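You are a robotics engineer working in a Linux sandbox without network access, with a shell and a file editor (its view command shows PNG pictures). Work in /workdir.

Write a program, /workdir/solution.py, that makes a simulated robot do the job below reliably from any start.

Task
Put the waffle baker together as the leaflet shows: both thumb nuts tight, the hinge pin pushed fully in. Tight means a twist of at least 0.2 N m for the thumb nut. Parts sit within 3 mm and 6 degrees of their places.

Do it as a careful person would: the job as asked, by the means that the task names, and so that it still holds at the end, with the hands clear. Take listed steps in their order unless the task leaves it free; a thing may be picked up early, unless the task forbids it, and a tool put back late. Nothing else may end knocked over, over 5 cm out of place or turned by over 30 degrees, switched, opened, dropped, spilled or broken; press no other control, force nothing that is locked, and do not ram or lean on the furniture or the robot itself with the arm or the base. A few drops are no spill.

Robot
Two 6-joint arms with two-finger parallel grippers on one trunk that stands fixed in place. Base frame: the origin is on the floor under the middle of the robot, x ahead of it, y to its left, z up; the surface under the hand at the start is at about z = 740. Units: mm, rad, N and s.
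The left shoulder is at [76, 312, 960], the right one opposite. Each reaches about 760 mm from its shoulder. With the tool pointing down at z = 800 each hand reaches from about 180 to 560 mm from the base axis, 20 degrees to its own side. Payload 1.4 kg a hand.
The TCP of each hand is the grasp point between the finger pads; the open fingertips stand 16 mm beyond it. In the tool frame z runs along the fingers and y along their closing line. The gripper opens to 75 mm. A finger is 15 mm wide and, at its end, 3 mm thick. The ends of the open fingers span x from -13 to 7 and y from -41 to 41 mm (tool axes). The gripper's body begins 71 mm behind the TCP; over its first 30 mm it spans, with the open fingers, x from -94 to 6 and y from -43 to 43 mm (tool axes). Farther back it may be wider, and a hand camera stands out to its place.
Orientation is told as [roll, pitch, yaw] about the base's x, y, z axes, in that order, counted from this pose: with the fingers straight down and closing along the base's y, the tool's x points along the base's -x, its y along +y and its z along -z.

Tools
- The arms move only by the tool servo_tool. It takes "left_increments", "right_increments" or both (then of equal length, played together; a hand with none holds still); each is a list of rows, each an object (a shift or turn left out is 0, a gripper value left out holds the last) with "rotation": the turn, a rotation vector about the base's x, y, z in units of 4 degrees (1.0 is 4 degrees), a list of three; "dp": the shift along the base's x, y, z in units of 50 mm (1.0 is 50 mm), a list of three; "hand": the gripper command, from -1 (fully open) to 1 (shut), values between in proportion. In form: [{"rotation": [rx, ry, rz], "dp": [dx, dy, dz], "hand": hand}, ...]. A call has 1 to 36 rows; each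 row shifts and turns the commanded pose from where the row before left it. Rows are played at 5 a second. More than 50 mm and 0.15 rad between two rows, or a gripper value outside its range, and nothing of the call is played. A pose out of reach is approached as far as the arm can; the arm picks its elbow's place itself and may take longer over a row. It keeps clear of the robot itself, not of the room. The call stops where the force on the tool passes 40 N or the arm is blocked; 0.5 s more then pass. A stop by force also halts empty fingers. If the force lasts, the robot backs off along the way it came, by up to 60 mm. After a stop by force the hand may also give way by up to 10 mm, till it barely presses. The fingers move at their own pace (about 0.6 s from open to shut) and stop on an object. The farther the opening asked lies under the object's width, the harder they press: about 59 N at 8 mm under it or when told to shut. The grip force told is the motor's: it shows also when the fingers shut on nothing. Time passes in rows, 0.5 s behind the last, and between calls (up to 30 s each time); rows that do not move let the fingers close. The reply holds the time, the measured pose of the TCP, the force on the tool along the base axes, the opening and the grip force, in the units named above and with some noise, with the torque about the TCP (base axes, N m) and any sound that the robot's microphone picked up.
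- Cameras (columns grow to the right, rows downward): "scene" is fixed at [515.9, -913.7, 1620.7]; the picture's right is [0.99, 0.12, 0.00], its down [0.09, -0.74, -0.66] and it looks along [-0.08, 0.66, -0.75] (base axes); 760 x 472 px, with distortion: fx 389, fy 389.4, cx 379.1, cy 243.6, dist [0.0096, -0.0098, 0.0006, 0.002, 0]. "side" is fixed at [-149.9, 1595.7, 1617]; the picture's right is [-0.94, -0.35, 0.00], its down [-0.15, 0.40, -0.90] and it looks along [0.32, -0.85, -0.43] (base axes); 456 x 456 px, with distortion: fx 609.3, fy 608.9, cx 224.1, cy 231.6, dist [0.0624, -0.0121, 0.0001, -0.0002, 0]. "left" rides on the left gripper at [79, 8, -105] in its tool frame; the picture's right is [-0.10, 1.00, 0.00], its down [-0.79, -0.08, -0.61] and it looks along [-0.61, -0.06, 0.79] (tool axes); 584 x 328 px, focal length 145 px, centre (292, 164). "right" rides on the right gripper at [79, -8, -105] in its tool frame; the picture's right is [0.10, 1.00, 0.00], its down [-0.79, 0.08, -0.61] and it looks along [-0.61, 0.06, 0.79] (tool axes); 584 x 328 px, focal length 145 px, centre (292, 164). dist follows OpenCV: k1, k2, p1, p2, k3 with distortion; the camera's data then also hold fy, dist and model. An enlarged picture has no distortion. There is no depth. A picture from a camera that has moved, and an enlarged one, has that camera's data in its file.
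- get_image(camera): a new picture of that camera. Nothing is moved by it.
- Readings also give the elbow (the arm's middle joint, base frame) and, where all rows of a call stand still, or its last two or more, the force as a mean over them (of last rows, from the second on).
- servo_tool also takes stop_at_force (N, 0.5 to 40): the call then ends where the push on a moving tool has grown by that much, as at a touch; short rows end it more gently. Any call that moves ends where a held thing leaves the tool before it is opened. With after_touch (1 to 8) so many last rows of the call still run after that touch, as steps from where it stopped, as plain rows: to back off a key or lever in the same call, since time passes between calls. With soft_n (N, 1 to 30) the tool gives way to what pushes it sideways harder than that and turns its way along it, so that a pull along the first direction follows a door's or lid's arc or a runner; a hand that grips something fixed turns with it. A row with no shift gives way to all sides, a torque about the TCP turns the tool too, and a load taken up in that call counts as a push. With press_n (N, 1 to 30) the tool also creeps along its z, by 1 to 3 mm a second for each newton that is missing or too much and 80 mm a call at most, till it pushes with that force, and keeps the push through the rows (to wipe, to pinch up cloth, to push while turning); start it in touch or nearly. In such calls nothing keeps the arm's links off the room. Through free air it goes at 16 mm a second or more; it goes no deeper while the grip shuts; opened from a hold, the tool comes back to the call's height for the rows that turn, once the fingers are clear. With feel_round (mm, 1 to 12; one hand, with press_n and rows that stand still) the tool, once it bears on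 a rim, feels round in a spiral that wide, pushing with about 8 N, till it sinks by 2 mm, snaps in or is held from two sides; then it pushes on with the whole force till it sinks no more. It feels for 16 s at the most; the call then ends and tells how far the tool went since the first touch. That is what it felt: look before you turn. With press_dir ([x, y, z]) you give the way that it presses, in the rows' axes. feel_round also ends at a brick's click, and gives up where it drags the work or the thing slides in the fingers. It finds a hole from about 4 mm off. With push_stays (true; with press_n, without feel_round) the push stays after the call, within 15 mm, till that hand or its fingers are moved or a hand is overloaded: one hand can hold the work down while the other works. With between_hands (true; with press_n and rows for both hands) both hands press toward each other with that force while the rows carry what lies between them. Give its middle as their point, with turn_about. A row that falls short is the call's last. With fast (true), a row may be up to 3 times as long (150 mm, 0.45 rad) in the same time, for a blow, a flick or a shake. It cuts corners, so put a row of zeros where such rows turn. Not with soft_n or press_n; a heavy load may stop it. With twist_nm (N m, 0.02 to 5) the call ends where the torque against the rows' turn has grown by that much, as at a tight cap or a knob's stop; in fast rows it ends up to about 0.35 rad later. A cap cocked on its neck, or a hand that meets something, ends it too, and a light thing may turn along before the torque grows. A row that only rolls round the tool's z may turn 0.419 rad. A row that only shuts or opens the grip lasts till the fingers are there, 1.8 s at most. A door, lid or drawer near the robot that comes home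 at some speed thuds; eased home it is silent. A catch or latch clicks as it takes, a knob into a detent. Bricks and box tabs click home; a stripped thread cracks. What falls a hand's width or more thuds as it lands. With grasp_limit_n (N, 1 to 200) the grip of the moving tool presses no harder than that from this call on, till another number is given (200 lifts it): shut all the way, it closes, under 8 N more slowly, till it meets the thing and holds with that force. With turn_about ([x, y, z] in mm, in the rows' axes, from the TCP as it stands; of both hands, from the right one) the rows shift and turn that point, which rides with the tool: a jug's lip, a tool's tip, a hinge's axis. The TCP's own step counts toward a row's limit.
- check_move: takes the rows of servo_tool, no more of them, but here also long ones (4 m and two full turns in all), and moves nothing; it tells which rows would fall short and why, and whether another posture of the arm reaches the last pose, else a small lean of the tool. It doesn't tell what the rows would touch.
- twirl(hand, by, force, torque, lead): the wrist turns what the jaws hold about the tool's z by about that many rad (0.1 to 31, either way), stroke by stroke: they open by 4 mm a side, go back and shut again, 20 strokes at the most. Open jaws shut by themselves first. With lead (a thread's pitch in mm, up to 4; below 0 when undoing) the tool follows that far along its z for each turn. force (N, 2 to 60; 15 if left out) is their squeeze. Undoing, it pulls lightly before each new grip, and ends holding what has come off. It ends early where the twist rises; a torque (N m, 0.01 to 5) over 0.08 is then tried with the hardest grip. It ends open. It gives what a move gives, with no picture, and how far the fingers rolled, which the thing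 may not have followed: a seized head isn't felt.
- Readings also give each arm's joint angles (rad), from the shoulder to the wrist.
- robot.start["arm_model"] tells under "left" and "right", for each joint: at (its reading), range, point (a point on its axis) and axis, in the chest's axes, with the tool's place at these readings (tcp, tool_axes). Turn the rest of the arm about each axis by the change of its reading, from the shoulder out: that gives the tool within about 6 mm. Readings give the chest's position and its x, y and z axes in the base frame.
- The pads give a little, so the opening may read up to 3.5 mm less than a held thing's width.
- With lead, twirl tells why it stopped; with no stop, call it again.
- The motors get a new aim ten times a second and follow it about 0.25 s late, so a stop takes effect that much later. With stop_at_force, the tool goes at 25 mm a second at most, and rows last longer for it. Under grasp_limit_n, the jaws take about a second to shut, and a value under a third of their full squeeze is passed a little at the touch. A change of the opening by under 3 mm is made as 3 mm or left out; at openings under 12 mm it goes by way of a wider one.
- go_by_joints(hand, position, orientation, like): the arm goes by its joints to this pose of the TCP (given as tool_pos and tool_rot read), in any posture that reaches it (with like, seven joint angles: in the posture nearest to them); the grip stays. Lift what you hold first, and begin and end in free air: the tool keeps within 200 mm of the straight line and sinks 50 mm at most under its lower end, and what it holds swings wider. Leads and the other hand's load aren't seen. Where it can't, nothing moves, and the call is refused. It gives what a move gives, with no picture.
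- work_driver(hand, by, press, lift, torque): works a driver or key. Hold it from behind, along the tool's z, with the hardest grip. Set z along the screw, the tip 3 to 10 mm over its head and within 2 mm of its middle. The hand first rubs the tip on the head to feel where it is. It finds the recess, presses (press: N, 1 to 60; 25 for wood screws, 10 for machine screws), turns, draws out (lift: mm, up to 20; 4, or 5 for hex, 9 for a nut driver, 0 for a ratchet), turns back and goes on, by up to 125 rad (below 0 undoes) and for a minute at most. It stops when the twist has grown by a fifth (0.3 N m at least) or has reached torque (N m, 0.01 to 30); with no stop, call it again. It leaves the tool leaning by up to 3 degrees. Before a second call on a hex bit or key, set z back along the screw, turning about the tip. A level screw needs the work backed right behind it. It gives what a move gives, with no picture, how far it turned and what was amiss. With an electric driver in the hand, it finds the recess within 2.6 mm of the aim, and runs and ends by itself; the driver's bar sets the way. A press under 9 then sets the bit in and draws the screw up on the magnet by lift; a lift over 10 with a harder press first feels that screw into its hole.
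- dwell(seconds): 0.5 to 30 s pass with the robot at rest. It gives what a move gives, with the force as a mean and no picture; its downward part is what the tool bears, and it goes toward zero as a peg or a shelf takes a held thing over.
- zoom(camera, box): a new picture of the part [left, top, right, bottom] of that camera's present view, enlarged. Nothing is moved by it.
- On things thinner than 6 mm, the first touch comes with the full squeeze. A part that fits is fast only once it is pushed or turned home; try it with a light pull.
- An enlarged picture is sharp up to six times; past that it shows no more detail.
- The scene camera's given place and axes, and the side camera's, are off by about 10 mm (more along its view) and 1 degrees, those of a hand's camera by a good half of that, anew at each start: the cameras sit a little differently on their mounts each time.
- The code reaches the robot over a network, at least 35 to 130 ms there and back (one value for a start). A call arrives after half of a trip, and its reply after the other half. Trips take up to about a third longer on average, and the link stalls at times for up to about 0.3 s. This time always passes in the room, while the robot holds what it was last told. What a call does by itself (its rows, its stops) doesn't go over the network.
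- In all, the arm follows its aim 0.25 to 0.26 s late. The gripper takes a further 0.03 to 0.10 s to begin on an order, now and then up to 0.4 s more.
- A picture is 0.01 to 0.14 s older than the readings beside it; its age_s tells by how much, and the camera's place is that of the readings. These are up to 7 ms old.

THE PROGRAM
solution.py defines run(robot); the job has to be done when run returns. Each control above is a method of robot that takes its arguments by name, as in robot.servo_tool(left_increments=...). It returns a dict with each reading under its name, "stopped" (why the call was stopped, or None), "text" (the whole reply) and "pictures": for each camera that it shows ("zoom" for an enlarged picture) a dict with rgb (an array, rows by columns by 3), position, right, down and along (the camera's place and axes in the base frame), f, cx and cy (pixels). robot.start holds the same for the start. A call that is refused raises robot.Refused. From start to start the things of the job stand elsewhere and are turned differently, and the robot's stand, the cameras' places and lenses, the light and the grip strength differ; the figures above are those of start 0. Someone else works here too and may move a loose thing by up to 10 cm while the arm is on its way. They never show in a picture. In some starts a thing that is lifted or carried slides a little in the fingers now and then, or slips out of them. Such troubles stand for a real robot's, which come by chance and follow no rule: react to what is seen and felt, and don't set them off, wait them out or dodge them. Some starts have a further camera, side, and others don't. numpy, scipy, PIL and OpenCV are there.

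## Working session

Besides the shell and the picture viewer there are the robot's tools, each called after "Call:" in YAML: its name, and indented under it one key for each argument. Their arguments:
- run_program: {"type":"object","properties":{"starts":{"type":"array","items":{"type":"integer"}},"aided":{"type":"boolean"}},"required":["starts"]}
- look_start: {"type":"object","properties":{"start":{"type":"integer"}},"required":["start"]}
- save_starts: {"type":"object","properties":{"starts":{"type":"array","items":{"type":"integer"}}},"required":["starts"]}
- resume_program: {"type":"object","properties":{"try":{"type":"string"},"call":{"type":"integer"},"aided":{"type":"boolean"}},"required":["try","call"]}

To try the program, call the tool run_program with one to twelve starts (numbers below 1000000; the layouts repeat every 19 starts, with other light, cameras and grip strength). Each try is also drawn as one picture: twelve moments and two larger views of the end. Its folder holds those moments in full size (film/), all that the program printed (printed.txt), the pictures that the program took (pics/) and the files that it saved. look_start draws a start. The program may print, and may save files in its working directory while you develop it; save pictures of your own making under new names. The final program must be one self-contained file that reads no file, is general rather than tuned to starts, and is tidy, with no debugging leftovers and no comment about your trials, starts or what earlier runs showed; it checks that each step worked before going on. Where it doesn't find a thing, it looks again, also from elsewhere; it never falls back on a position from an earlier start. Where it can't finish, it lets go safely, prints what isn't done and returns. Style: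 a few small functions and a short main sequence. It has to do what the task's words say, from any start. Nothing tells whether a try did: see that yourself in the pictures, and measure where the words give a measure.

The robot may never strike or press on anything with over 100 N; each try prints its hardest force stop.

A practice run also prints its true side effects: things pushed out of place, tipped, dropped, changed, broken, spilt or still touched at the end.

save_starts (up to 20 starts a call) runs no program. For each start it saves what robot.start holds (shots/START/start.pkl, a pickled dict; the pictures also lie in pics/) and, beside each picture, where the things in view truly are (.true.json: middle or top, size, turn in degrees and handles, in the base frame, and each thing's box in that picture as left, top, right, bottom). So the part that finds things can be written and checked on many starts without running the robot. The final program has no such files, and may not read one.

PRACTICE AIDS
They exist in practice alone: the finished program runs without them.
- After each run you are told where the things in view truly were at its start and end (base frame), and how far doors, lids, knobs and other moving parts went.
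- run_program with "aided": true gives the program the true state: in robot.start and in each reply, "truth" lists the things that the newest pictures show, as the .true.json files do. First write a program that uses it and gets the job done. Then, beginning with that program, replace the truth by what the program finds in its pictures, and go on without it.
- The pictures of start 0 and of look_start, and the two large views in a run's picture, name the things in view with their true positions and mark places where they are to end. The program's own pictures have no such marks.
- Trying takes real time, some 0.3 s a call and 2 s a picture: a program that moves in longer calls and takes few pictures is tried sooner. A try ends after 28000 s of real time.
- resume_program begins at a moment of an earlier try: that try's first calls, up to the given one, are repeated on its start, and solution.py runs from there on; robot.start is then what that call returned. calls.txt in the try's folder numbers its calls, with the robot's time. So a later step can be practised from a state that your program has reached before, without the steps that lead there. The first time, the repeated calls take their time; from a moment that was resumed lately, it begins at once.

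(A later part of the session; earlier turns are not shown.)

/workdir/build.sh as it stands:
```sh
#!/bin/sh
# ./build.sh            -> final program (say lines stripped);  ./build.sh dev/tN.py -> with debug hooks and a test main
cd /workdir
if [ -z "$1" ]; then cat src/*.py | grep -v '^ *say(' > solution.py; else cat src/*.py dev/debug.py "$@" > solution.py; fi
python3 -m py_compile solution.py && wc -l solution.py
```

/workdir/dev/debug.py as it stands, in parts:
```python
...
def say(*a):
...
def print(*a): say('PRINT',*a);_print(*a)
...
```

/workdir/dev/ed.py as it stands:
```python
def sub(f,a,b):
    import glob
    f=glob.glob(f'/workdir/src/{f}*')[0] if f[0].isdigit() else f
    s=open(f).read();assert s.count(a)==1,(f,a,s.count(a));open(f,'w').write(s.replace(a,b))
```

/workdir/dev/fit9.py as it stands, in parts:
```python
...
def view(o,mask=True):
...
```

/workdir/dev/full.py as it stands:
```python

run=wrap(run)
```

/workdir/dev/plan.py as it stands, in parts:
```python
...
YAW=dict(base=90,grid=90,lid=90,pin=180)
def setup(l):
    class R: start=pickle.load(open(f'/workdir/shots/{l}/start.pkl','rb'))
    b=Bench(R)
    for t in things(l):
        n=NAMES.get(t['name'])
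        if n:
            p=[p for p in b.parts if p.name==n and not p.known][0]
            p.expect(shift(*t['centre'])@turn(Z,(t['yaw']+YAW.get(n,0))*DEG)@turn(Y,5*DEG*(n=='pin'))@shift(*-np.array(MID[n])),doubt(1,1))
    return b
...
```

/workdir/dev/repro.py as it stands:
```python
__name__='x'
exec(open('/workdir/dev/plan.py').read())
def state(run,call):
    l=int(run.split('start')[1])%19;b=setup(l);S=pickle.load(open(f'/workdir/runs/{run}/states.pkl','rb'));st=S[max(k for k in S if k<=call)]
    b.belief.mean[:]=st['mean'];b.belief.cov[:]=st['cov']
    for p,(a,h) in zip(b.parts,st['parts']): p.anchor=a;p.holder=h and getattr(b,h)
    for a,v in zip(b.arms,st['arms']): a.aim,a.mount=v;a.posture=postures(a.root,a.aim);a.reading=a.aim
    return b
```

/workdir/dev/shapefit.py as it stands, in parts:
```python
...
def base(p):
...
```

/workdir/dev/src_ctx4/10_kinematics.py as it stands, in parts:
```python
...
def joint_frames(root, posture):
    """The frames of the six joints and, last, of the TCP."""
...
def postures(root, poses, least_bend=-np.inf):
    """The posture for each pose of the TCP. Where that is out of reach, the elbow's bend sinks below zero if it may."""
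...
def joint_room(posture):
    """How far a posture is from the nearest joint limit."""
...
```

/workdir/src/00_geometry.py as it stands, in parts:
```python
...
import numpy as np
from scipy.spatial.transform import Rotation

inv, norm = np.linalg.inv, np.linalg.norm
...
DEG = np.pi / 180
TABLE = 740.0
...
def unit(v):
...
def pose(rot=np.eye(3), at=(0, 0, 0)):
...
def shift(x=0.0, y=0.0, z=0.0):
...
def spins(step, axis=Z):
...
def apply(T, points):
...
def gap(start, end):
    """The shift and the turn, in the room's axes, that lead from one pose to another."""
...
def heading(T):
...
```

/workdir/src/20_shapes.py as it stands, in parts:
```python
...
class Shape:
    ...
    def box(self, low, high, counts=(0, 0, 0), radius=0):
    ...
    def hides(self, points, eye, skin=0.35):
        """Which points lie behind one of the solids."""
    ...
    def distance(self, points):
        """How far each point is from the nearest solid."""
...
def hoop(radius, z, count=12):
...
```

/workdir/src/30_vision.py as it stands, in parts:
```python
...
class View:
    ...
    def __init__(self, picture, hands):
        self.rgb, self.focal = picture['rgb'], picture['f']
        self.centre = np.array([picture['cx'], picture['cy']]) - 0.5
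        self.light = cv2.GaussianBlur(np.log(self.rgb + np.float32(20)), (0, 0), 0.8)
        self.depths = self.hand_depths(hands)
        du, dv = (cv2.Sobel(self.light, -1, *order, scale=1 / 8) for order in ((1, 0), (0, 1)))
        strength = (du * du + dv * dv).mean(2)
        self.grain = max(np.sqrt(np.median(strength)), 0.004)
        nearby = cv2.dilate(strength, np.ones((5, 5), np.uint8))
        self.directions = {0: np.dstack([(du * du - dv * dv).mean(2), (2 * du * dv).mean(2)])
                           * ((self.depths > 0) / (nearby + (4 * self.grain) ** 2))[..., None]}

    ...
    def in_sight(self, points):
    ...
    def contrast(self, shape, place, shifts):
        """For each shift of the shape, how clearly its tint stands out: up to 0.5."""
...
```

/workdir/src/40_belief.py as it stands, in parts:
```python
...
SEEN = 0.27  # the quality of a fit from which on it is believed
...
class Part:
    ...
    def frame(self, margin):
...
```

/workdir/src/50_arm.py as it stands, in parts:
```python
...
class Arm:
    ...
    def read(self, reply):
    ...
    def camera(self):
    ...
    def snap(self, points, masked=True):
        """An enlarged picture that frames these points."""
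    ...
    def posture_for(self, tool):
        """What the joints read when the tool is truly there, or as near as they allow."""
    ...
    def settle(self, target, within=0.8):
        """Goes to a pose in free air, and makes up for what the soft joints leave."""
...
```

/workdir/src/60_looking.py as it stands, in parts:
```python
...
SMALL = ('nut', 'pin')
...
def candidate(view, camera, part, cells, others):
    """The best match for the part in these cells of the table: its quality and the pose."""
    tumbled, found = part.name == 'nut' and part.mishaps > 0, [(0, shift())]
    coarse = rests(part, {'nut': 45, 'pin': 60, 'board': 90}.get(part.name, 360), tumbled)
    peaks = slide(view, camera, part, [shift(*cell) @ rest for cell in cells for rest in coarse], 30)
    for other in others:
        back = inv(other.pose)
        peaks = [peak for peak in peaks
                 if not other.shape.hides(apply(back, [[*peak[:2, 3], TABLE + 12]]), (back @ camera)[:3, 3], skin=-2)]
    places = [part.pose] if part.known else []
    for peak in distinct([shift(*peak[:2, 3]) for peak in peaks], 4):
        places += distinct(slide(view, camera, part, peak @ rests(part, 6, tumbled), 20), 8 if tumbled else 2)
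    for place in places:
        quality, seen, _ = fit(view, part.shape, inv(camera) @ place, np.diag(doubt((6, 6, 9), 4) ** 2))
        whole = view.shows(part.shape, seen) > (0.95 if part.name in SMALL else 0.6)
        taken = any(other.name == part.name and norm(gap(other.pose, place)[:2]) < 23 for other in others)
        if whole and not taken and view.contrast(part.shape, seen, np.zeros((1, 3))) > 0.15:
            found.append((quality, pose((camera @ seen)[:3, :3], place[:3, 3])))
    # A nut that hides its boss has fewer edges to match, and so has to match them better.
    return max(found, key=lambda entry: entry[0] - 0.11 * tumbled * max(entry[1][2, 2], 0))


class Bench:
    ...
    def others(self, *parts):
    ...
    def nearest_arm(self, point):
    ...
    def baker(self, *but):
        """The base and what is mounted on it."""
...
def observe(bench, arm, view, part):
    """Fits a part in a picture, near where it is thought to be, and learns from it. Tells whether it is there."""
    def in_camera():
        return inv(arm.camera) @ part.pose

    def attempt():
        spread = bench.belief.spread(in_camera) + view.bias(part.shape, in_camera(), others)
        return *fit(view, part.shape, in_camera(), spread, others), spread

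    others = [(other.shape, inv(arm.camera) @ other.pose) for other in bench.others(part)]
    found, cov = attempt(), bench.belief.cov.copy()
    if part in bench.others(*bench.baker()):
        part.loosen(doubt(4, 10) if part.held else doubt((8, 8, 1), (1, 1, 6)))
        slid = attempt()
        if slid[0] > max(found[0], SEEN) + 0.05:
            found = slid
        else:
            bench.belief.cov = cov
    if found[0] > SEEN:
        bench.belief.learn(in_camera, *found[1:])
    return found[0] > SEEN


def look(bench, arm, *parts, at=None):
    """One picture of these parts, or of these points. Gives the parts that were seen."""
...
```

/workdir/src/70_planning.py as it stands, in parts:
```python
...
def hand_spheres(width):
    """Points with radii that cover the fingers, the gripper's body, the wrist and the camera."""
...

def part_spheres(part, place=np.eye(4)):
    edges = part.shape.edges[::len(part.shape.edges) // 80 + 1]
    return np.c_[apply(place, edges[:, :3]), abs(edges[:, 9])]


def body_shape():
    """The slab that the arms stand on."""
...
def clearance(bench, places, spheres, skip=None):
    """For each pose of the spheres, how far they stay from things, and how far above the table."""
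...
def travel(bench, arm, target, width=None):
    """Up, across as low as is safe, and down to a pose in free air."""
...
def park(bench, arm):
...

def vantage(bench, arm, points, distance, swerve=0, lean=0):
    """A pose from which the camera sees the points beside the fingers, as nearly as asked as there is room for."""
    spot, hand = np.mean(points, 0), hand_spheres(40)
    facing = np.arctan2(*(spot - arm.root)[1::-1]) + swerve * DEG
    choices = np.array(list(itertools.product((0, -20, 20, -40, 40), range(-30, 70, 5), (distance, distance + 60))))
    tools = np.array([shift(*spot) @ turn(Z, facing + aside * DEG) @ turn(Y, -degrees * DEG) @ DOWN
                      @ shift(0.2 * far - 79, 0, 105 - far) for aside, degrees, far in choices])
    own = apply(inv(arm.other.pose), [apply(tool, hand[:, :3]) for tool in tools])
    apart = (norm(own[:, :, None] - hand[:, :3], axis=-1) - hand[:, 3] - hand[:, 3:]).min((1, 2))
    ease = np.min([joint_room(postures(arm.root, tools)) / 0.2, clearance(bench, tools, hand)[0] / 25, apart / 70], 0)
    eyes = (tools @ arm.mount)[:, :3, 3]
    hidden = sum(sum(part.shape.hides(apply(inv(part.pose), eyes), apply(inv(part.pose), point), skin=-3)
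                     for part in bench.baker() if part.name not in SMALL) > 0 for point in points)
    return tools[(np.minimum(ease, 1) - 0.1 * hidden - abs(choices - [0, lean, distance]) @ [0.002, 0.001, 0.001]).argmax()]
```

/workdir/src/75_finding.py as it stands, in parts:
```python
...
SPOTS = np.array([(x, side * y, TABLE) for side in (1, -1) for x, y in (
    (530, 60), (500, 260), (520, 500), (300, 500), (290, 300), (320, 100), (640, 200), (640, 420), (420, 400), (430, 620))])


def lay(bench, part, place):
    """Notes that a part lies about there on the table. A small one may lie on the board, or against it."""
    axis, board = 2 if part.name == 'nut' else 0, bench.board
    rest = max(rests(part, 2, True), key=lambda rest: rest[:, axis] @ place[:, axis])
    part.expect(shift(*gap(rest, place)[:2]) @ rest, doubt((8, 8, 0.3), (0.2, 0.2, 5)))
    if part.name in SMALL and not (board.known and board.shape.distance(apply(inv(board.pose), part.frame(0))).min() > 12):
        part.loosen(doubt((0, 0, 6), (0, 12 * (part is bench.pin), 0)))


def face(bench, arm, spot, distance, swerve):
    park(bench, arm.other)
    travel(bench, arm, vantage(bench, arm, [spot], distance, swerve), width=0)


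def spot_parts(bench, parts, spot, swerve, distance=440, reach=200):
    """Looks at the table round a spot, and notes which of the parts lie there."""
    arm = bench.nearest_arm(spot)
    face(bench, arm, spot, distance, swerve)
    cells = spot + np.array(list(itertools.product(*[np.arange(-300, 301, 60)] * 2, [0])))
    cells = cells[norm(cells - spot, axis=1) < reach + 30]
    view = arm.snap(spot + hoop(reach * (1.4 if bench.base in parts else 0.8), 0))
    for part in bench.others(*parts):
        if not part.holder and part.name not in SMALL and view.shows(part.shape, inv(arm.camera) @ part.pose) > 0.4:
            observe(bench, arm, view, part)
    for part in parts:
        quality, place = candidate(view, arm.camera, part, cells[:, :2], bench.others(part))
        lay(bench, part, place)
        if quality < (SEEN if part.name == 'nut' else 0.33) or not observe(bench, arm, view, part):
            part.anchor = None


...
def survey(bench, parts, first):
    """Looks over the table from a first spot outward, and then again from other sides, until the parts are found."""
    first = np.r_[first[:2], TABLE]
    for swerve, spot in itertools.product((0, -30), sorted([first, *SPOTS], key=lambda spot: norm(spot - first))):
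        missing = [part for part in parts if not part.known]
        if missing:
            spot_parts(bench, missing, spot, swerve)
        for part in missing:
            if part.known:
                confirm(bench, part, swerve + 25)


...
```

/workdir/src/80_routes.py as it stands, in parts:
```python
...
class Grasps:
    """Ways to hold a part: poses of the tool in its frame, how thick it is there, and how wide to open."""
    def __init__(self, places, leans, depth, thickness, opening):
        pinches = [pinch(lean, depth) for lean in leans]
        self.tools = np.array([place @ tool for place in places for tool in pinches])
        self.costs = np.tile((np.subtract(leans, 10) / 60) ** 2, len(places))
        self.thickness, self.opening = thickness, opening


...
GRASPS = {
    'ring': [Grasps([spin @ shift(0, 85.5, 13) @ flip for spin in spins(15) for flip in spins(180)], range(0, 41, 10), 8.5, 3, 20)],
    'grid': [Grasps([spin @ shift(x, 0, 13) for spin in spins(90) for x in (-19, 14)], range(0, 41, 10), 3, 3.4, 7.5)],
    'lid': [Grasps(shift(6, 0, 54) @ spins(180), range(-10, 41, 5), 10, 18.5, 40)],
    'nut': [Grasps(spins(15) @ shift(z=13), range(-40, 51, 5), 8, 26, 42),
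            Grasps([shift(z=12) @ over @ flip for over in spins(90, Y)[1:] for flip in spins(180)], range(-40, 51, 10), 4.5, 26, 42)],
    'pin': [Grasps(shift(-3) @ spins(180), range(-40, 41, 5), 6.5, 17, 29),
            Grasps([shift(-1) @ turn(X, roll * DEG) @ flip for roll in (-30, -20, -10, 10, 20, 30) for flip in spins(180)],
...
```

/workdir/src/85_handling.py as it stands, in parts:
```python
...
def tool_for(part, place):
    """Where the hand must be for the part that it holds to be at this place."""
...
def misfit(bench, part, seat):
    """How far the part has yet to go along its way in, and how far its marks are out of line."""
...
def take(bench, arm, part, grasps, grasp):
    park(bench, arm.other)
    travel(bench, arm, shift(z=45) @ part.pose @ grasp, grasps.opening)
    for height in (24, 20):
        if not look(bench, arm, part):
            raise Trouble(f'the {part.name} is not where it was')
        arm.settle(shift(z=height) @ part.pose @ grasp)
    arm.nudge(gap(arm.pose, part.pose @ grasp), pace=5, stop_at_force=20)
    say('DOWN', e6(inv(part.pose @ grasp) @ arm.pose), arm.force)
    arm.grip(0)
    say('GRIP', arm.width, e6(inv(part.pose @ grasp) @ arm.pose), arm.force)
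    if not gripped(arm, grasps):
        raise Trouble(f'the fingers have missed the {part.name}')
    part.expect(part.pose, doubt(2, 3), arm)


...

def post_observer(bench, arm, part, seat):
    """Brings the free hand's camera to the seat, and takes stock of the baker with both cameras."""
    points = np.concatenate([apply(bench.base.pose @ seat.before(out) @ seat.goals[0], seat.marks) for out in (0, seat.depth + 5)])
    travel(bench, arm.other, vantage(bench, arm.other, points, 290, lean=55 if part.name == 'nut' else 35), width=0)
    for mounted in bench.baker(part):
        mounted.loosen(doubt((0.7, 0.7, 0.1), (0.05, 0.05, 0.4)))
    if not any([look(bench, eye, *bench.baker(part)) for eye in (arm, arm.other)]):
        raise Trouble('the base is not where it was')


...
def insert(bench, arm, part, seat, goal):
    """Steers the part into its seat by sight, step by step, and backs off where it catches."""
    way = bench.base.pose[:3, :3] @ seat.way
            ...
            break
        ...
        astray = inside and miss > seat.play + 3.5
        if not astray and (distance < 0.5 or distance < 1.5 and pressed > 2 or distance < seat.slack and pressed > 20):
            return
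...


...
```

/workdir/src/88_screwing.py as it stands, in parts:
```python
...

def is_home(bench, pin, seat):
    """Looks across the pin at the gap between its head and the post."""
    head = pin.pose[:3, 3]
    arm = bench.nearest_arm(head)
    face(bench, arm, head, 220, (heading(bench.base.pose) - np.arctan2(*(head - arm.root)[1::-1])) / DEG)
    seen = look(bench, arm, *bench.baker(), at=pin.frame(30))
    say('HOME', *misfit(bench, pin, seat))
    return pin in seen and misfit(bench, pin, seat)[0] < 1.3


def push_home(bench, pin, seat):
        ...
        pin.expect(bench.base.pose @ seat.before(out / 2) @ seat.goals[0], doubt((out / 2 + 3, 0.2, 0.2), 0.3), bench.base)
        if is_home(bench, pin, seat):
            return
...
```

```bash
cd /workdir && cat > /tmp/e.py <<'E'
exec(open('/workdir/dev/ed.py').read())
sub('30',"""        self.directions = {0: np.dstack([(du * du - dv * dv).mean(2), (2 * du * dv).mean(2)])
                           * ((self.depths > 0) / (nearby + (4 * self.grain) ** 2))[..., None]}""",
"""        weight = (self.depths > 0) * (0.62 / (nearby + (4 * self.grain) ** 2) + 0.52 / (nearby + 0.01))
        self.directions = {0: np.dstack([(du * du - dv * dv).mean(2), (2 * du * dv).mean(2)]) * weight[..., None]}""")
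sub('60',"    if part in bench.others(*bench.baker()):","    if part in bench.others(bench.base) and part.holder in (None, arm):")
sub('60',"""        if whole and not taken and view.contrast(part.shape, seen, np.zeros((1, 3))) > 0.15:
            found.append((quality, pose((camera @ seen)[:3, :3], place[:3, 3])))""",
"""        by_edge = part.name == 'pin' and others[0].shape.distance(apply(inv(others[0].pose), place[:3, 3])) < 18
        if whole and not taken and view.contrast(part.shape, seen, np.zeros((1, 3))) > 0.15:
            found.append((quality - 0.07 * by_edge, pose((camera @ seen)[:3, :3], place[:3, 3])))""")
sub('70','''def vantage(bench, arm, points, distance, swerve=0, lean=0):
    """A pose from which the camera sees the points beside the fingers, as nearly as asked as there is room for."""
    spot, hand = np.mean(points, 0), hand_spheres(40)
''','''def vantage(bench, arm, points, distance, swerve=0, lean=0, busy=()):
    """A pose from which the camera sees the points beside the fingers, as nearly as asked as there is room for.

    It keeps clear of the other arm, also when that goes on to the busy poses.
    """
    spot, hand = np.mean(points, 0), hand_spheres(40)
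''')
sub('70',"""    own = apply(inv(arm.other.pose), [apply(tool, hand[:, :3]) for tool in tools])
    apart = (norm(own[:, :, None] - hand[:, :3], axis=-1) - hand[:, 3] - hand[:, 3:]).min((1, 2))
    ease = np.min([joint_room(postures(arm.root, tools)) / 0.2, clearance(bench, tools, hand)[0] / 25, apart / 70], 0)
    eyes = (tools @ arm.mount)[:, :3, 3]
    hidden = sum(sum(part.shape.hides(apply(inv(part.pose), eyes), apply(inv(part.pose), point), skin=-3)
                     for part in bench.baker() if part.name not in SMALL) > 0 for point in points)
""","""    other = np.concatenate([arm_spheres(arm.other, tool) for tool in (arm.other.pose, *busy)])
    apart = np.array([(cdist(own[:, :3], other[:, :3]) - own[:, 3:] - other[:, 3]).min()
                      for own in (arm_spheres(arm, tool) for tool in tools)])
    ease = np.min([joint_room(postures(arm.root, tools)) / 0.2, clearance(bench, tools, hand)[0] / 25, apart / 55], 0)
    eyes = (tools @ arm.mount)[:, :3, 3]
    solids = [(body_shape(), shift()), *((part.shape, inv(part.pose)) for part in bench.baker() if part.name not in SMALL)]
    hidden = sum(np.any([shape.hides(apply(back, eyes), apply(back, point), skin=-3) for shape, back in solids], 0)
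                 for point in points)
""")
sub('70','''def part_spheres(''','''def arm_spheres(arm, tool, hand=hand_spheres(40)):
    """The hand and the forearm, in the room."""
    elbow, wrist = (frame[:3, 3] for frame in joint_frames(arm.root, arm.posture_for(tool))[2:4])
    return np.r_[np.c_[apply(tool, hand[:, :3]), hand[:, 3]], np.linspace([*elbow, 70], [*wrist, 60], 5)]


def part_spheres(''')
sub('00','from scipy.spatial.transform','from scipy.spatial.distance import cdist\nfrom scipy.spatial.transform')
sub('75',"vantage(bench, arm, [spot], distance, swerve)","vantage(bench, arm, spot + hoop(20, 0, 4), distance, swerve)")
sub('75',"arm.snap(spot + hoop(reach * (1.4 if bench.base in parts else 0.8), 0))","arm.snap(spot + np.r_[hoop(reach * (1.4 if bench.base in parts else 0.8), 0), hoop(35, 35)])")
sub('75',"""        lay(bench, part, place)
        if quality < (SEEN if part.name == 'nut' else 0.33) or not observe(bench, arm, view, part):""",
"""        if not part.known or norm(gap(part.pose, place)[:3]) > 0.1:
            lay(bench, part, place)
        if quality < (0.28 if part.name in SMALL else 0.33) or not observe(bench, arm, view, part):""")
sub('80',"spins(180), range(-10, 41, 5), 10, 18.5, 40)","spins(180), range(-10, 61, 5), 10, 18.5, 40)")
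sub('80',"for flip in spins(180)], range(0, 41, 10), 8.5, 3, 20)","for flip in spins(180)], range(0, 51, 10), 8.5, 3, 20)")
sub('80',"for x in (-19, 14)], range(0, 41, 10)","for x in (-19, 14)], range(0, 51, 10)")
sub('85',"""    park(bench, arm.other)
    travel(bench, arm, shift(z=45) @ part.pose @ grasp, grasps.opening)""",
"""    closing = (part.pose @ grasp)[:3, 1]
    up = unit(Z - closing[2] * closing)
    park(bench, arm.other)
    travel(bench, arm, shift(*45 * up) @ part.pose @ grasp, grasps.opening)""")
sub('85',"arm.settle(shift(z=height) @ part.pose @ grasp)","arm.settle(shift(*height * up) @ part.pose @ grasp)")
sub('85',"def post_observer(bench, arm, part, seat):","def post_observer(bench, arm, part, seat, goal):")
sub('85',"    post_observer(bench, arm, part, seat)\n","    post_observer(bench, arm, part, seat, goal)\n")
sub('85',"""@ seat.goals[0], seat.marks) for out in (0, seat.depth + 5)])
    travel(bench, arm.other, vantage(bench, arm.other, points, 290, lean=55 if part.name == 'nut' else 35), width=0)""",
"""@ goal, seat.marks) for out in (0, seat.depth + 5)])
    busy = [tool_for(part, shift(z=up) @ bench.base.pose @ goal) for up in (0, 50)]
    travel(bench, arm.other, vantage(bench, arm.other, points, 290, 0, 55 if part.name == 'nut' else 35, busy), width=0)""")
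sub('85',"""        if not astray and (distance < 0.5 or distance < 1.5 and pressed > 2 or distance < seat.slack and pressed > 20):""",
"""        if not astray and distance < (seat.slack if pressed > 20 or arm.stops else 1.5 if pressed > 2 else 0.5):""")
sub('88','''def is_home(bench, pin, seat):
    """Looks across the pin at the gap between its head and the post."""
    head = pin.pose[:3, 3]
    arm = bench.nearest_arm(head)
    face(bench, arm, head, 220, (heading(bench.base.pose) - np.arctan2(*(head - arm.root)[1::-1])) / DEG)
    seen = look(bench, arm, *bench.baker(), at=pin.frame(30))
    say('HOME', *misfit(bench, pin, seat))
    return pin in seen and misfit(bench, pin, seat)[0] < 1.3
''','''def head_gap(bench, pin, seat):
    """Looks across the pin, as squarely as it can be seen, at the gap between its head and the post."""
    head = pin.pose[:3, 3]
    for arm, aslant in ((bench.nearest_arm(head), 5), (bench.right, 25), (bench.right, 55)):
        face(bench, arm, head, 280, aslant + (heading(bench.base.pose) - np.arctan2(*(head - arm.root)[1::-1])) / DEG)
        if pin in look(bench, arm, *bench.baker(), at=pin.frame(30)):
            say('HOME', *misfit(bench, pin, seat))
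            return misfit(bench, pin, seat)[0]
    return np.inf
''')
sub('88',"        if is_home(bench, pin, seat):","        if head_gap(bench, pin, seat) < 0.8 + beyond / 25:")
E
python3 /tmp/e.py
cat > dev/cover.py <<'E'
exec(open('/workdir/dev/repro.py').read())
b=setup(2);G=np.array([(x,y,TABLE+10) for x in range(140,780,20) for y in range(-40,700,20)],float);N=np.zeros((2,len(G)),int)
class R:
    def zoom(s,camera,box):
        a=getattr(b,camera);size=np.array([584,328.]);box=np.array(box);k=584/(box[2]-box[0]);c=(size/2-box[:2])*k;C=a.camera
        return {'pictures':{'zoom':dict(rgb=np.zeros((328,584,3),np.uint8),f=a.wide['f']*k,cx=c[0],cy=c[1],right=C[:3,0],down=C[:3,1],along=C[:3,2],position=C[:3,3])}}
for a in b.arms: a.robot=R();a.width=0
for k,sw in enumerate((0,-30)):
  for spot in SPOTS[SPOTS[:,1]>0]:
    a=b.left;T=vantage(b,a,spot+hoop(20,0,4),440,sw);a.posture=a.posture_for(T)
    v=a.snap(spot+np.r_[hoop(160,0),hoop(35,35)]);eye=a.camera[:3,3]
    ok=np.all([v.in_sight(apply(inv(a.camera),G+d))&~body_shape().hides(G+d,eye) for d in hoop(18,0,4)],0)&(norm(G-spot,axis=1)<230)
    N[k]+=ok;print(spot[:2],eye,int(v.focal),'%.2f'%joint_room(postures(a.root,T)),ok.sum())
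for r0,r1,x in zip(*N.reshape(2,32,-1),range(140,780,20)): print(x,''.join(str(n) if n else '.' for n in r0),''.join(str(n) if n else '.' for n in r1))
E
python3 dev/cover.py
```

```text
[530.  60.] [ 297.  187. 1101.] 399 0.41 240
[500. 260.] [ 269.  289. 1123.] 390 0.27 288
[520. 500.] [ 304.  414. 1123.] 392 0.22 274
[300. 500.] [  91.  336. 1101.] 400 0.23 229
[290. 300.] [  97.  308. 1139.] 366 -0.01 207
[320. 100.] [ 140.  248. 1123.] 395 0.20 220
[640. 200.] [ 380.  253. 1101.] 414 0.31 270
[640. 420.] [ 379.  374. 1101.] 401 0.30 287
[420. 400.] [ 194.  345. 1123.] 388 0.25 291
[430. 620.] [ 249.  474. 1123.] 383 0.24 208
[530.  60.] [ 392.  287. 1101.] 399 0.23 255
[500. 260.] [ 288.  419. 1101.] 409 0.28 289
[520. 500.] [ 257.  538. 1101.] 411 0.26 265
[300. 500.] [  66.  375. 1101.] 402 0.22 220
[290. 300.] [ 102.  343. 1139.] 369 -0.02 205
[320. 100.] [ 147.  301. 1101.] 402 0.25 224
[640. 200.] [ 418.  395. 1077.] 438 0.32 247
[640. 420.] [ 362.  520. 1077.] 424 0.31 263
[420. 400.] [ 165.  474. 1101.] 405 0.23 289
[430. 620.] [ 168.  578. 1101.] 400 0.27 189
140 ..............................111111. .............................1111111.
160 ..............................1111111 .............................11111111
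180 ..............................1111111 .............................11111111
200 ..............................1111111 .............................11111111
220 1111111111111.................1111112 1111111111111................11111111
240 1111112222222211111111111111111111222 1111112222222211222111111111111111111
260 1111112222222221122222222223322112222 1111112222222212222221111111211111111
280 1111112222222222222222333333322222222 1111112222222332333333332222211111111
300 1111112222222222433333333333323322222 1111112222233443333333333343322222222
320 1221112222223333343333333333333332222 1222223333334444433333334444432222222
340 2222112333323333344333333334433333321 2222223443334444533333344444433322222
360 1222222333344444344333333344344444321 1222223343344444554344454444333332222
380 1122223333344444455443334455444443222 1122223333244444454544555555333333111
400 1112233332344444454444466655444433222 1112233333233344455554555555444432111
420 1111233333233333334455666654443333222 1112233333333333355555555554433333222
440 1111233333343333334444555554333333222 1111333333444333334445655543333333222
460 1111223333344433433444555553333333222 1111234444454433434554554333333333222
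480 1111233444344443333344555443333433222 1111244444443443444455544333333333222
500 1111333344445443433333565554444442222 1112224444444333444444455543333332222
520 1112333334445455644444455554444432222 1112222444444233434444455544333332222
540 1122333333433455655554455443333333222 1122222344433433443334455544443322222
560 1122333333333555654444434443333333211 1122222223333433444333345544433311111
580 1222233333333444544444433433333333211 1222222222234443444433333333333222111
600 122222222333444434444443333333332221. 1122222222224443333443333322332222111
620 .2222222222233443444444432233332111.. .112222222223444333333233222222222111
640 .1222222222233332234444432222111111.. .111222222223343333333322112222222111
660 .1112222222233322233333422111111111.. ..11122222223333333333321111111222211
680 .1111222222233222223332211111111111.. ..1111222222222233333331111111111121.
700 ..111112222232222222222211111111111.. ...11112222221112333321111111111111..
720 .....11122221222222222211111111111... ...1111122221111113222111111111111...
740 ........12111222222222211111111111... ...1111112111111111122111111111111...
760 ...........1112222222211111.......... ..........11111111111111111111111....
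```

```bash
cd /workdir && cat > /tmp/e.py <<'E'
exec(open('/workdir/dev/ed.py').read())
sub('75',"""    (530, 60), (500, 260), (520, 500), (300, 500), (290, 300), (320, 100), (640, 200), (640, 420), (420, 400), (430, 620))])""",
"""    (530, 60), (500, 260), (520, 500), (320, 500), (330, 300), (330, 90), (640, 200), (640, 420), (430, 620),
    (200, 60), (200, 230), (200, 400), (200, 560))])""")
sub('75',"spot_parts(bench, missing, spot, swerve)","spot_parts(bench, missing, spot, swerve, *(440, 200) if spot[0] > 310 else (280, 150))")
sub('75',"swerve, distance=440, reach=200):","swerve, distance, reach):")
sub('dev/cover.py',"4),440,sw)","4),440 if spot[0]>310 else 280,sw)")
sub('dev/cover.py',"hoop(160,0)","hoop(160 if spot[0]>310 else 120,0)")
sub('dev/cover.py',"<230)","<(230 if spot[0]>310 else 180))")
sub('dev/cover.py',";print(spot[:2],eye",";spot[0]<340 and print(spot[:2],eye")
sub('dev/cover.py',"range(140,780,20)): print","range(140,400,20)): print")
E
python3 /tmp/e.py; python3 dev/cover.py
```

```text
[320. 500.] [ 131.  364. 1123.] 381 0.20 263
[330. 300.] [  97.  308. 1123.] 384 0.10 226
[330.  90.] [ 151.  239. 1123.] 395 0.22 221
[200.  60.] [ 242.  261. 1019.] 430 0.45 92
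[200. 230.] [ 198.  240. 1025.] 308 0.36 91
[200. 400.] [ 190.  403. 1025.] 308 0.35 97
[200. 560.] [ 167.  515. 1019.] 318 0.40 119
[320. 500.] [  81.  384. 1101.] 404 0.25 251
[330. 300.] [  70.  354. 1101.] 414 0.10 175
[330.  90.] [ 226.  367. 1077.] 438 0.20 228
[200.  60.] [277. 251. 937.] 371 0.59 96
[200. 230.] [ 203.  240. 1025.] 308 0.38 84
[200. 400.] [ 193.  407. 1025.] 308 0.37 93
[200. 560.] [ 149.  537. 1019.] 318 0.41 117
140 ...........................1133222211 ..........................11222222111
160 ..........................11133222221 ..1111111111.............111333222221
180 .1111111111...............11233222222 .11111111111.............111333222222
200 .111122222211122222222211222233222221 1222222233321122222111112222333222222
220 1222223333221122222222212222332222222 2222222223322122222211222222333222222
240 2222222233222122222233323333322222322 2222222222222122222211222223333222222
260 2222222333333333333444344443222223222 2222222222122122233332333333333222211
280 2222223333223343344444444333322233222 2222222221122222244443344444333221111
300 2222223332222334444443343333323332222 2222222221133322333332233344433222222
320 2332223332222233544443223333333322222 1333333322223433333332224444422222222
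340 3333223443322222454422222334433323322 2333334443334433433322233443322222222
360 2333334333333333332222222244444333332 1322224443333443443233343333322222222
380 1222224333333333443332223344433333322 1222224444333332333433444444322222222
```

```bash
cd /workdir && cat > /tmp/e.py <<'E'
exec(open('/workdir/dev/ed.py').read())
sub('75',"(200, 60), (200, 230), (200, 400), (200, 560))","(180, 70), (180, 230), (180, 390), (190, 560))")
sub('75',"(280, 150))","(230, 140))")
sub('dev/cover.py',"else 280","else 230")
sub('dev/cover.py',"else 120","else 112")
sub('dev/cover.py',"<340","<300")
sub('dev/cover.py',"range(140,400,20)","range(140,320,20)")
E
python3 /tmp/e.py; python3 dev/cover.py; sed -i 's/^def setup(l):/def setup(l,dx=float(__import__("os").environ.get("DX",0))):/; s/p.expect(shift(\*t\[.centre.\])@turn/p.expect(shift(dx)@shift(*t["centre"])@turn/' dev/plan.py; (DX=25 OMP_NUM_THREADS=1 python3 dev/plan.py > /tmp/a1 & DX=-15 OMP_NUM_THREADS=1 python3 dev/plan.py > /tmp/a2; wait); cat /tmp/a1; grep FAIL /tmp/a2
```

```text
[180.  70.] [ 216.  196. 1005.] 352 0.60 70
[180. 230.] [255. 224. 961.] 296 0.32 80
[180. 390.] [235. 441. 961.] 288 0.28 95
[190. 560.] [163. 523. 969.] 305 0.58 93
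[180.  70.] [289. 178. 992.] 363 0.47 73
[180. 230.] [253. 211. 961.] 288 0.31 85
[180. 390.] [254. 407. 961.] 288 0.32 91
[190. 560.] [148. 541. 969.] 305 0.59 97
140 ...........................1233222211 ...........................1222222111
160 ..........................12233222221 ..........................22333222221
180 .....11111111222222222211112233222221 1111122222222222222222211222333222222
200 .111122222211222222222111122222222211 2222233333331222222222212222333222222
220 1222233333221222222222111222222222112 2222222333322222222222222222333222222
240 1222222233222122222233221222222221222 2222222222221122222222.22223332222211
260 2222222333222233333444323333222222222 2222222221111.22233332123333332211111
280 2222223332222222344443323333322232222 2222222211111111133332233333222111111
300 2222223332222223333342222333323322222 2222222111122211333332233344422222222
0 ring:L20(0.0)(0.3) grid:R30(0.1)(0.1) nut:L25(0.3)(0.1)[l40 133] nut:R20(0.0)(0.1)[r10 133] lid:R35(0.1)(0.1) pin:L10(0.0)>320,30>R30(0.0)(0.6) 23s
1 ring:L10(0.0)(0.3) grid:R20(0.1)>340,-70>L40(0.0)(0.1) nut:L25(0.0)(0.1)[l30 133] nut:L45(0.3)(0.1)[r50 84] lid:R20(0.1)>340,-70>L40(0.0)(0.1) pin:L14(0.1)>370,130>R40(0.0)(4.9) 24s
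2 ring:L20(0.0)(0.2) grid:R40(0.1)(0.2) nut:L-25(0.1)>420,280>L15(0.0)(0.1)[l10 133] nut:L30(0.1)(0.1)[r45 133] lid:R50(0.0)(0.1) pin:L10(0.3)>320,180>R35(0.0)(0.6) 29s
3 ring:L10(0.0)(0.3) grid:R40(0.2)(0.3) nut:L40(0.3)(0.0)[l15 133] nut:L45(0.0)(0.1)[r45 105] lid:R50(0.1)(0.1) pin:L20s(0.0)>370,30>R40(0.0)(1.4) 21s
4 ring:L20(0.0)(0.3) grid:R40(0.0)(0.1) nut:L25(0.0)(0.1)[l40 133] nut:L50(0.1)(0.1)[r40 133] lid:R45(0.1)(0.1) pin:L14(0.3)>320,130>R35(0.0)(0.6) 21s
5 ring:R30(0.1)(0.2) grid:R20(0.0)(0.1) nut:R30(0.1)(0.1)[r45 133] nut:R25(0.0)(0.0)[r5 140] lid:R20(0.0)(0.1) pin:L20(0.1)>370,30>R25(0.0)(0.4) 21s
6 ring:R30(0.1)(0.2) grid:R20(0.1)(0.2) nut:L35(0.0)(0.1)[l50 119] nut:R35(0.1)(0.0)[r10 133] lid:R15(0.0)>480,-350>R30(0.1)(0.1) pin:L14(0.2)>370,80>R30(0.0)(0.6) 22s
7 ring:L10(0.0)(0.3) grid:R50(0.1)(0.1) nut:L40(0.1)(0.0)[l40 133] nut:L40(0.1)(0.1)[r40 140] lid:R50(0.0)(0.2) pin:L10s(0.0)>320,130>R35(0.0)(0.6) 22s
8 ring:L20(0.0)(0.3) grid:R50(0.1)(0.1) nut:L50(0.1)(0.0)[l25 133] nut:L35(0.1)(0.1)[r45 126] lid:R55(0.1)(0.1) pin:L14(0.0)>320,130>R35(0.0)(0.6) 22s
9 ring:R30(0.1)(0.2) grid:R20(0.1)(0.1) nut:L40(0.1)(0.1)[r45 126] nut:R15(0.0)(0.1)[r0 140] lid:R20(0.0)(0.1) pin:L14(0.0)>370,30>R20(0.0)(0.3) 21s
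10 ring:L30(0.0)(0.3) grid:R20(0.0)(0.2) nut:L40(0.1)(0.0)[l45 133] nut:R20(0.0)(0.0)[r5 133] lid:R25(0.0)(0.1) pin:L-10(0.4)>320,80>R25(0.0)(0.4) 22s
11 ring:L10(0.0)(0.3) grid:R40(0.0)(0.1) nut:L20(0.3)(0.1)[l10 133] nut:L40(0.1)(0.1)[r30 133] lid:R40(0.0)(0.2) pin:L0s(0.1)>320,80>R35(0.0)(0.6) 22s
12 ring:L20(0.0)(0.3) grid:R50(0.0)(0.1) nut:L20(0.0)(0.1)[l25 133] nut:R30(0.1)(0.1)[r30 133] lid:R45(0.0)(0.1) pin:L-31(4.9)>320,30>R35(0.0)(0.6) 21s
13 ring:L10(0.0)(0.3) grid:R50(0.0)(0.2) nut:L50(0.6)(0.0)[l15 140] nut:L40(0.1)(0.1)[r50 98] lid:R20(0.1)>340,-70>L35(0.0)(0.1) pin:L10(0.0)>370,80>R40(0.0)(3.4) 21s
14 ring:L30(0.0)(0.3) grid:R10(0.1)>340,-140>L40(0.0)(0.2) nut:L30(0.1)(0.1)[l50 126] nut:L5(0.0)>370,80>R40(0.0)(0.1)[r50 98] lid:R55(0.0)(0.1) pin:L10s(0.0)>370,180>R40(0.0)(3.3) 21s
15 ring:L40(0.0)(0.3) grid:R40(0.0)(0.2) nut:L45(0.1)(0.1)[l50 105] nut:R35(0.0)(0.1)[r50 105] lid:R50(0.0)(0.1) pin:L20s(0.1)>370,130>R40(0.0)(1.5) 17s
16 ring:L20(0.0)(0.3) grid:R20(0.1)>340,-70>L40(0.0)(0.1) nut:L25(0.3)(0.1)[l40 133] nut:L45(0.1)(0.1)[r45 84] lid:R20(0.0)>410,-140>L40(0.0)(0.1) pin:L10s(0.1)>370,80>R40(0.0)(3.5) 21s
17 ring:L20(0.0)(0.3) grid:R50(0.0)(0.2) nut:L30(0.0)(0.1)[l45 119] nut:L45(0.0)(0.1)[r45 133] lid:R55(0.0)(0.1) pin:L10(0.1)>370,80>R35(0.0)(0.6) 20s
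18 ring:L20(0.0)(0.3) grid:R30(0.1)(0.1) nut:L25(0.0)(0.1)[l25 140] nut:R25(0.0)(0.1)[r20 133] lid:R35(0.0)(0.1) pin:L10s(0.1)>320,30>R5(0.0)(0.7) 22s
```

```bash
cd /workdir && cat > /tmp/e.py <<'E'
exec(open('/workdir/dev/ed.py').read())
sub('80',"self.costs = np.tile((np.subtract(leans, 10) / 60) ** 2, len(places))","self.costs = np.tile([((lean - 10) / 60) ** 2 + max(lean - 42, 0) / 10 for lean in leans], len(places))")
sub('80',"Grasps(shift(-3) @ spins(180), range(-40, 41, 5)","Grasps(shift(-3) @ spins(180), range(-40, 51, 5)")
E
python3 /tmp/e.py;(DX=25 OMP_NUM_THREADS=1 python3 dev/plan.py 1 8 13 14 15 16 17 > /tmp/a1 & DX=5 OMP_NUM_THREADS=1 python3 dev/plan.py 1 8 12 14 15 16 17 > /tmp/a2; wait); cat /tmp/a1 /tmp/a2
```

```text
1 ring:L10(0.0)(0.3) grid:R20(0.1)>340,-70>L40(0.0)(0.1) nut:L25(0.0)(0.1)[l30 133] nut:L45(0.3)(0.1)[r50 84] lid:R20(0.1)>340,-70>L40(0.0)(0.1) pin:L14(0.1)>370,130>R45(0.0)(4.2) 22s
8 ring:L20(0.0)(0.3) grid:R50(0.1)(0.1) nut:L45(0.4)(0.0)[l25 133] nut:L35(0.1)(0.1)[r45 126] lid:R15(0.0)>340,-140>L30(0.0)(0.1) pin:L14(0.0)>320,130>R35(0.0)(0.6) 22s
13 ring:L10(0.0)(0.3) grid:R20(0.1)>340,-70>L30(0.0)(0.2) nut:L50(0.6)(0.0)[l15 140] nut:L40(0.1)(0.1)[r50 98] lid:R20(0.1)>340,-70>L35(0.0)(0.1) pin:L10(0.0)>370,80>R45(0.0)(2.9) 22s
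14 ring:L30(0.0)(0.3) grid:R10(0.1)>340,-140>L40(0.0)(0.2) nut:L30(0.1)(0.1)[l50 126] nut:L5(0.0)>370,80>R40(0.0)(0.1)[r50 98] lid:R50(0.0)(0.6) pin:L10s(0.0)>370,180>R45(0.0)(2.8) 24s
15 ring:L40(0.0)(0.3) grid:R40(0.0)(0.2) nut:L45(0.1)(0.1)[l50 105] nut:R35(0.0)(0.1)[r50 105] lid:R50(0.0)(0.1) pin:L20s(0.1)>370,130>R40(0.0)(1.5) 20s
16 ring:L20(0.0)(0.3) grid:R20(0.1)>340,-70>L40(0.0)(0.1) nut:L25(0.3)(0.1)[l40 133] nut:L40(0.1)(0.2)[r45 84] lid:R20(0.0)>410,-140>L40(0.0)(0.1) pin:L10s(0.1)>370,130>R45(0.0)(2.8) 23s
17 ring:L20(0.0)(0.3) grid:R40(0.1)(0.6) nut:L30(0.0)(0.1)[l45 119] nut:L45(0.0)(0.1)[r45 133] lid:R15(0.0)>410,-210>L40(0.1)(0.1) pin:L10(0.1)>370,80>R35(0.0)(0.6) 21s
1 ring:L10(0.0)(0.3) grid:R20(0.0)>340,-70>L30(0.0)(0.2) nut:L20(0.0)(0.1)[l20 133] nut:L40(0.3)(0.1)[r50 105] lid:R15(0.1)>340,-140>L35(0.0)(0.1) pin:L14(0.1)>370,130>R45(0.0)(1.2) 24s
8 ring:L20(0.0)(0.2) grid:R40(0.1)(0.4) nut:L40(0.2)(0.0)[l15 133] nut:L30(0.1)(0.1)[r40 133] lid:R10(0.0)>340,-140>L30(0.0)(0.1) pin:L14(0.0)>320,130>R35(0.0)(0.6) 23s
12 ring:L20(0.0)(0.2) grid:R40(0.0)(0.2) nut:L20(0.0)(0.1)[l15 140] nut:R30(0.1)(0.0)[r20 133] lid:R40(0.0)(0.2) pin:L-31(4.9)>320,30>R30(0.0)(0.6) 25s
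14 ring:L30(0.0)(0.3) grid:R40(0.1)(0.2) nut:L25(0.1)(0.1)[l40 133] nut:L5(0.0)>370,80>R35(0.0)(0.1)[r50 112] lid:R50(0.0)(0.1) pin:L10s(0.0)>370,180>R45(0.0)(0.8) 24s
15 ring:L40(0.0)(0.3) grid:R40(0.1)(0.1) nut:L40(0.1)(0.1)[l50 119] nut:R30(0.0)(0.1)[r45 112] lid:R45(0.0)(0.1) pin:L20s(0.0)>370,130>R35(0.0)(0.8) 21s
16 ring:L10(0.0)(0.3) grid:R20(0.1)>340,-70>L30(0.0)(0.2) nut:L20(0.3)(0.1)[l30 133] nut:L40(0.1)(0.1)[r50 105] lid:R20(0.0)>410,-140>L35(0.0)(0.1) pin:L10s(0.1)>370,130>R45(0.0)(0.9) 22s
17 ring:L20(0.0)(0.3) grid:R40(0.1)(0.2) nut:L25(0.0)(0.1)[l40 133] nut:L40(0.0)(0.1)[r30 140] lid:R45(0.0)(0.4) pin:L14(0.1)>320,130>R35(0.0)(0.6) 21s
```

```bash
cd /workdir && ./build.sh dev/full.py
```

```text
1484 solution.py
```

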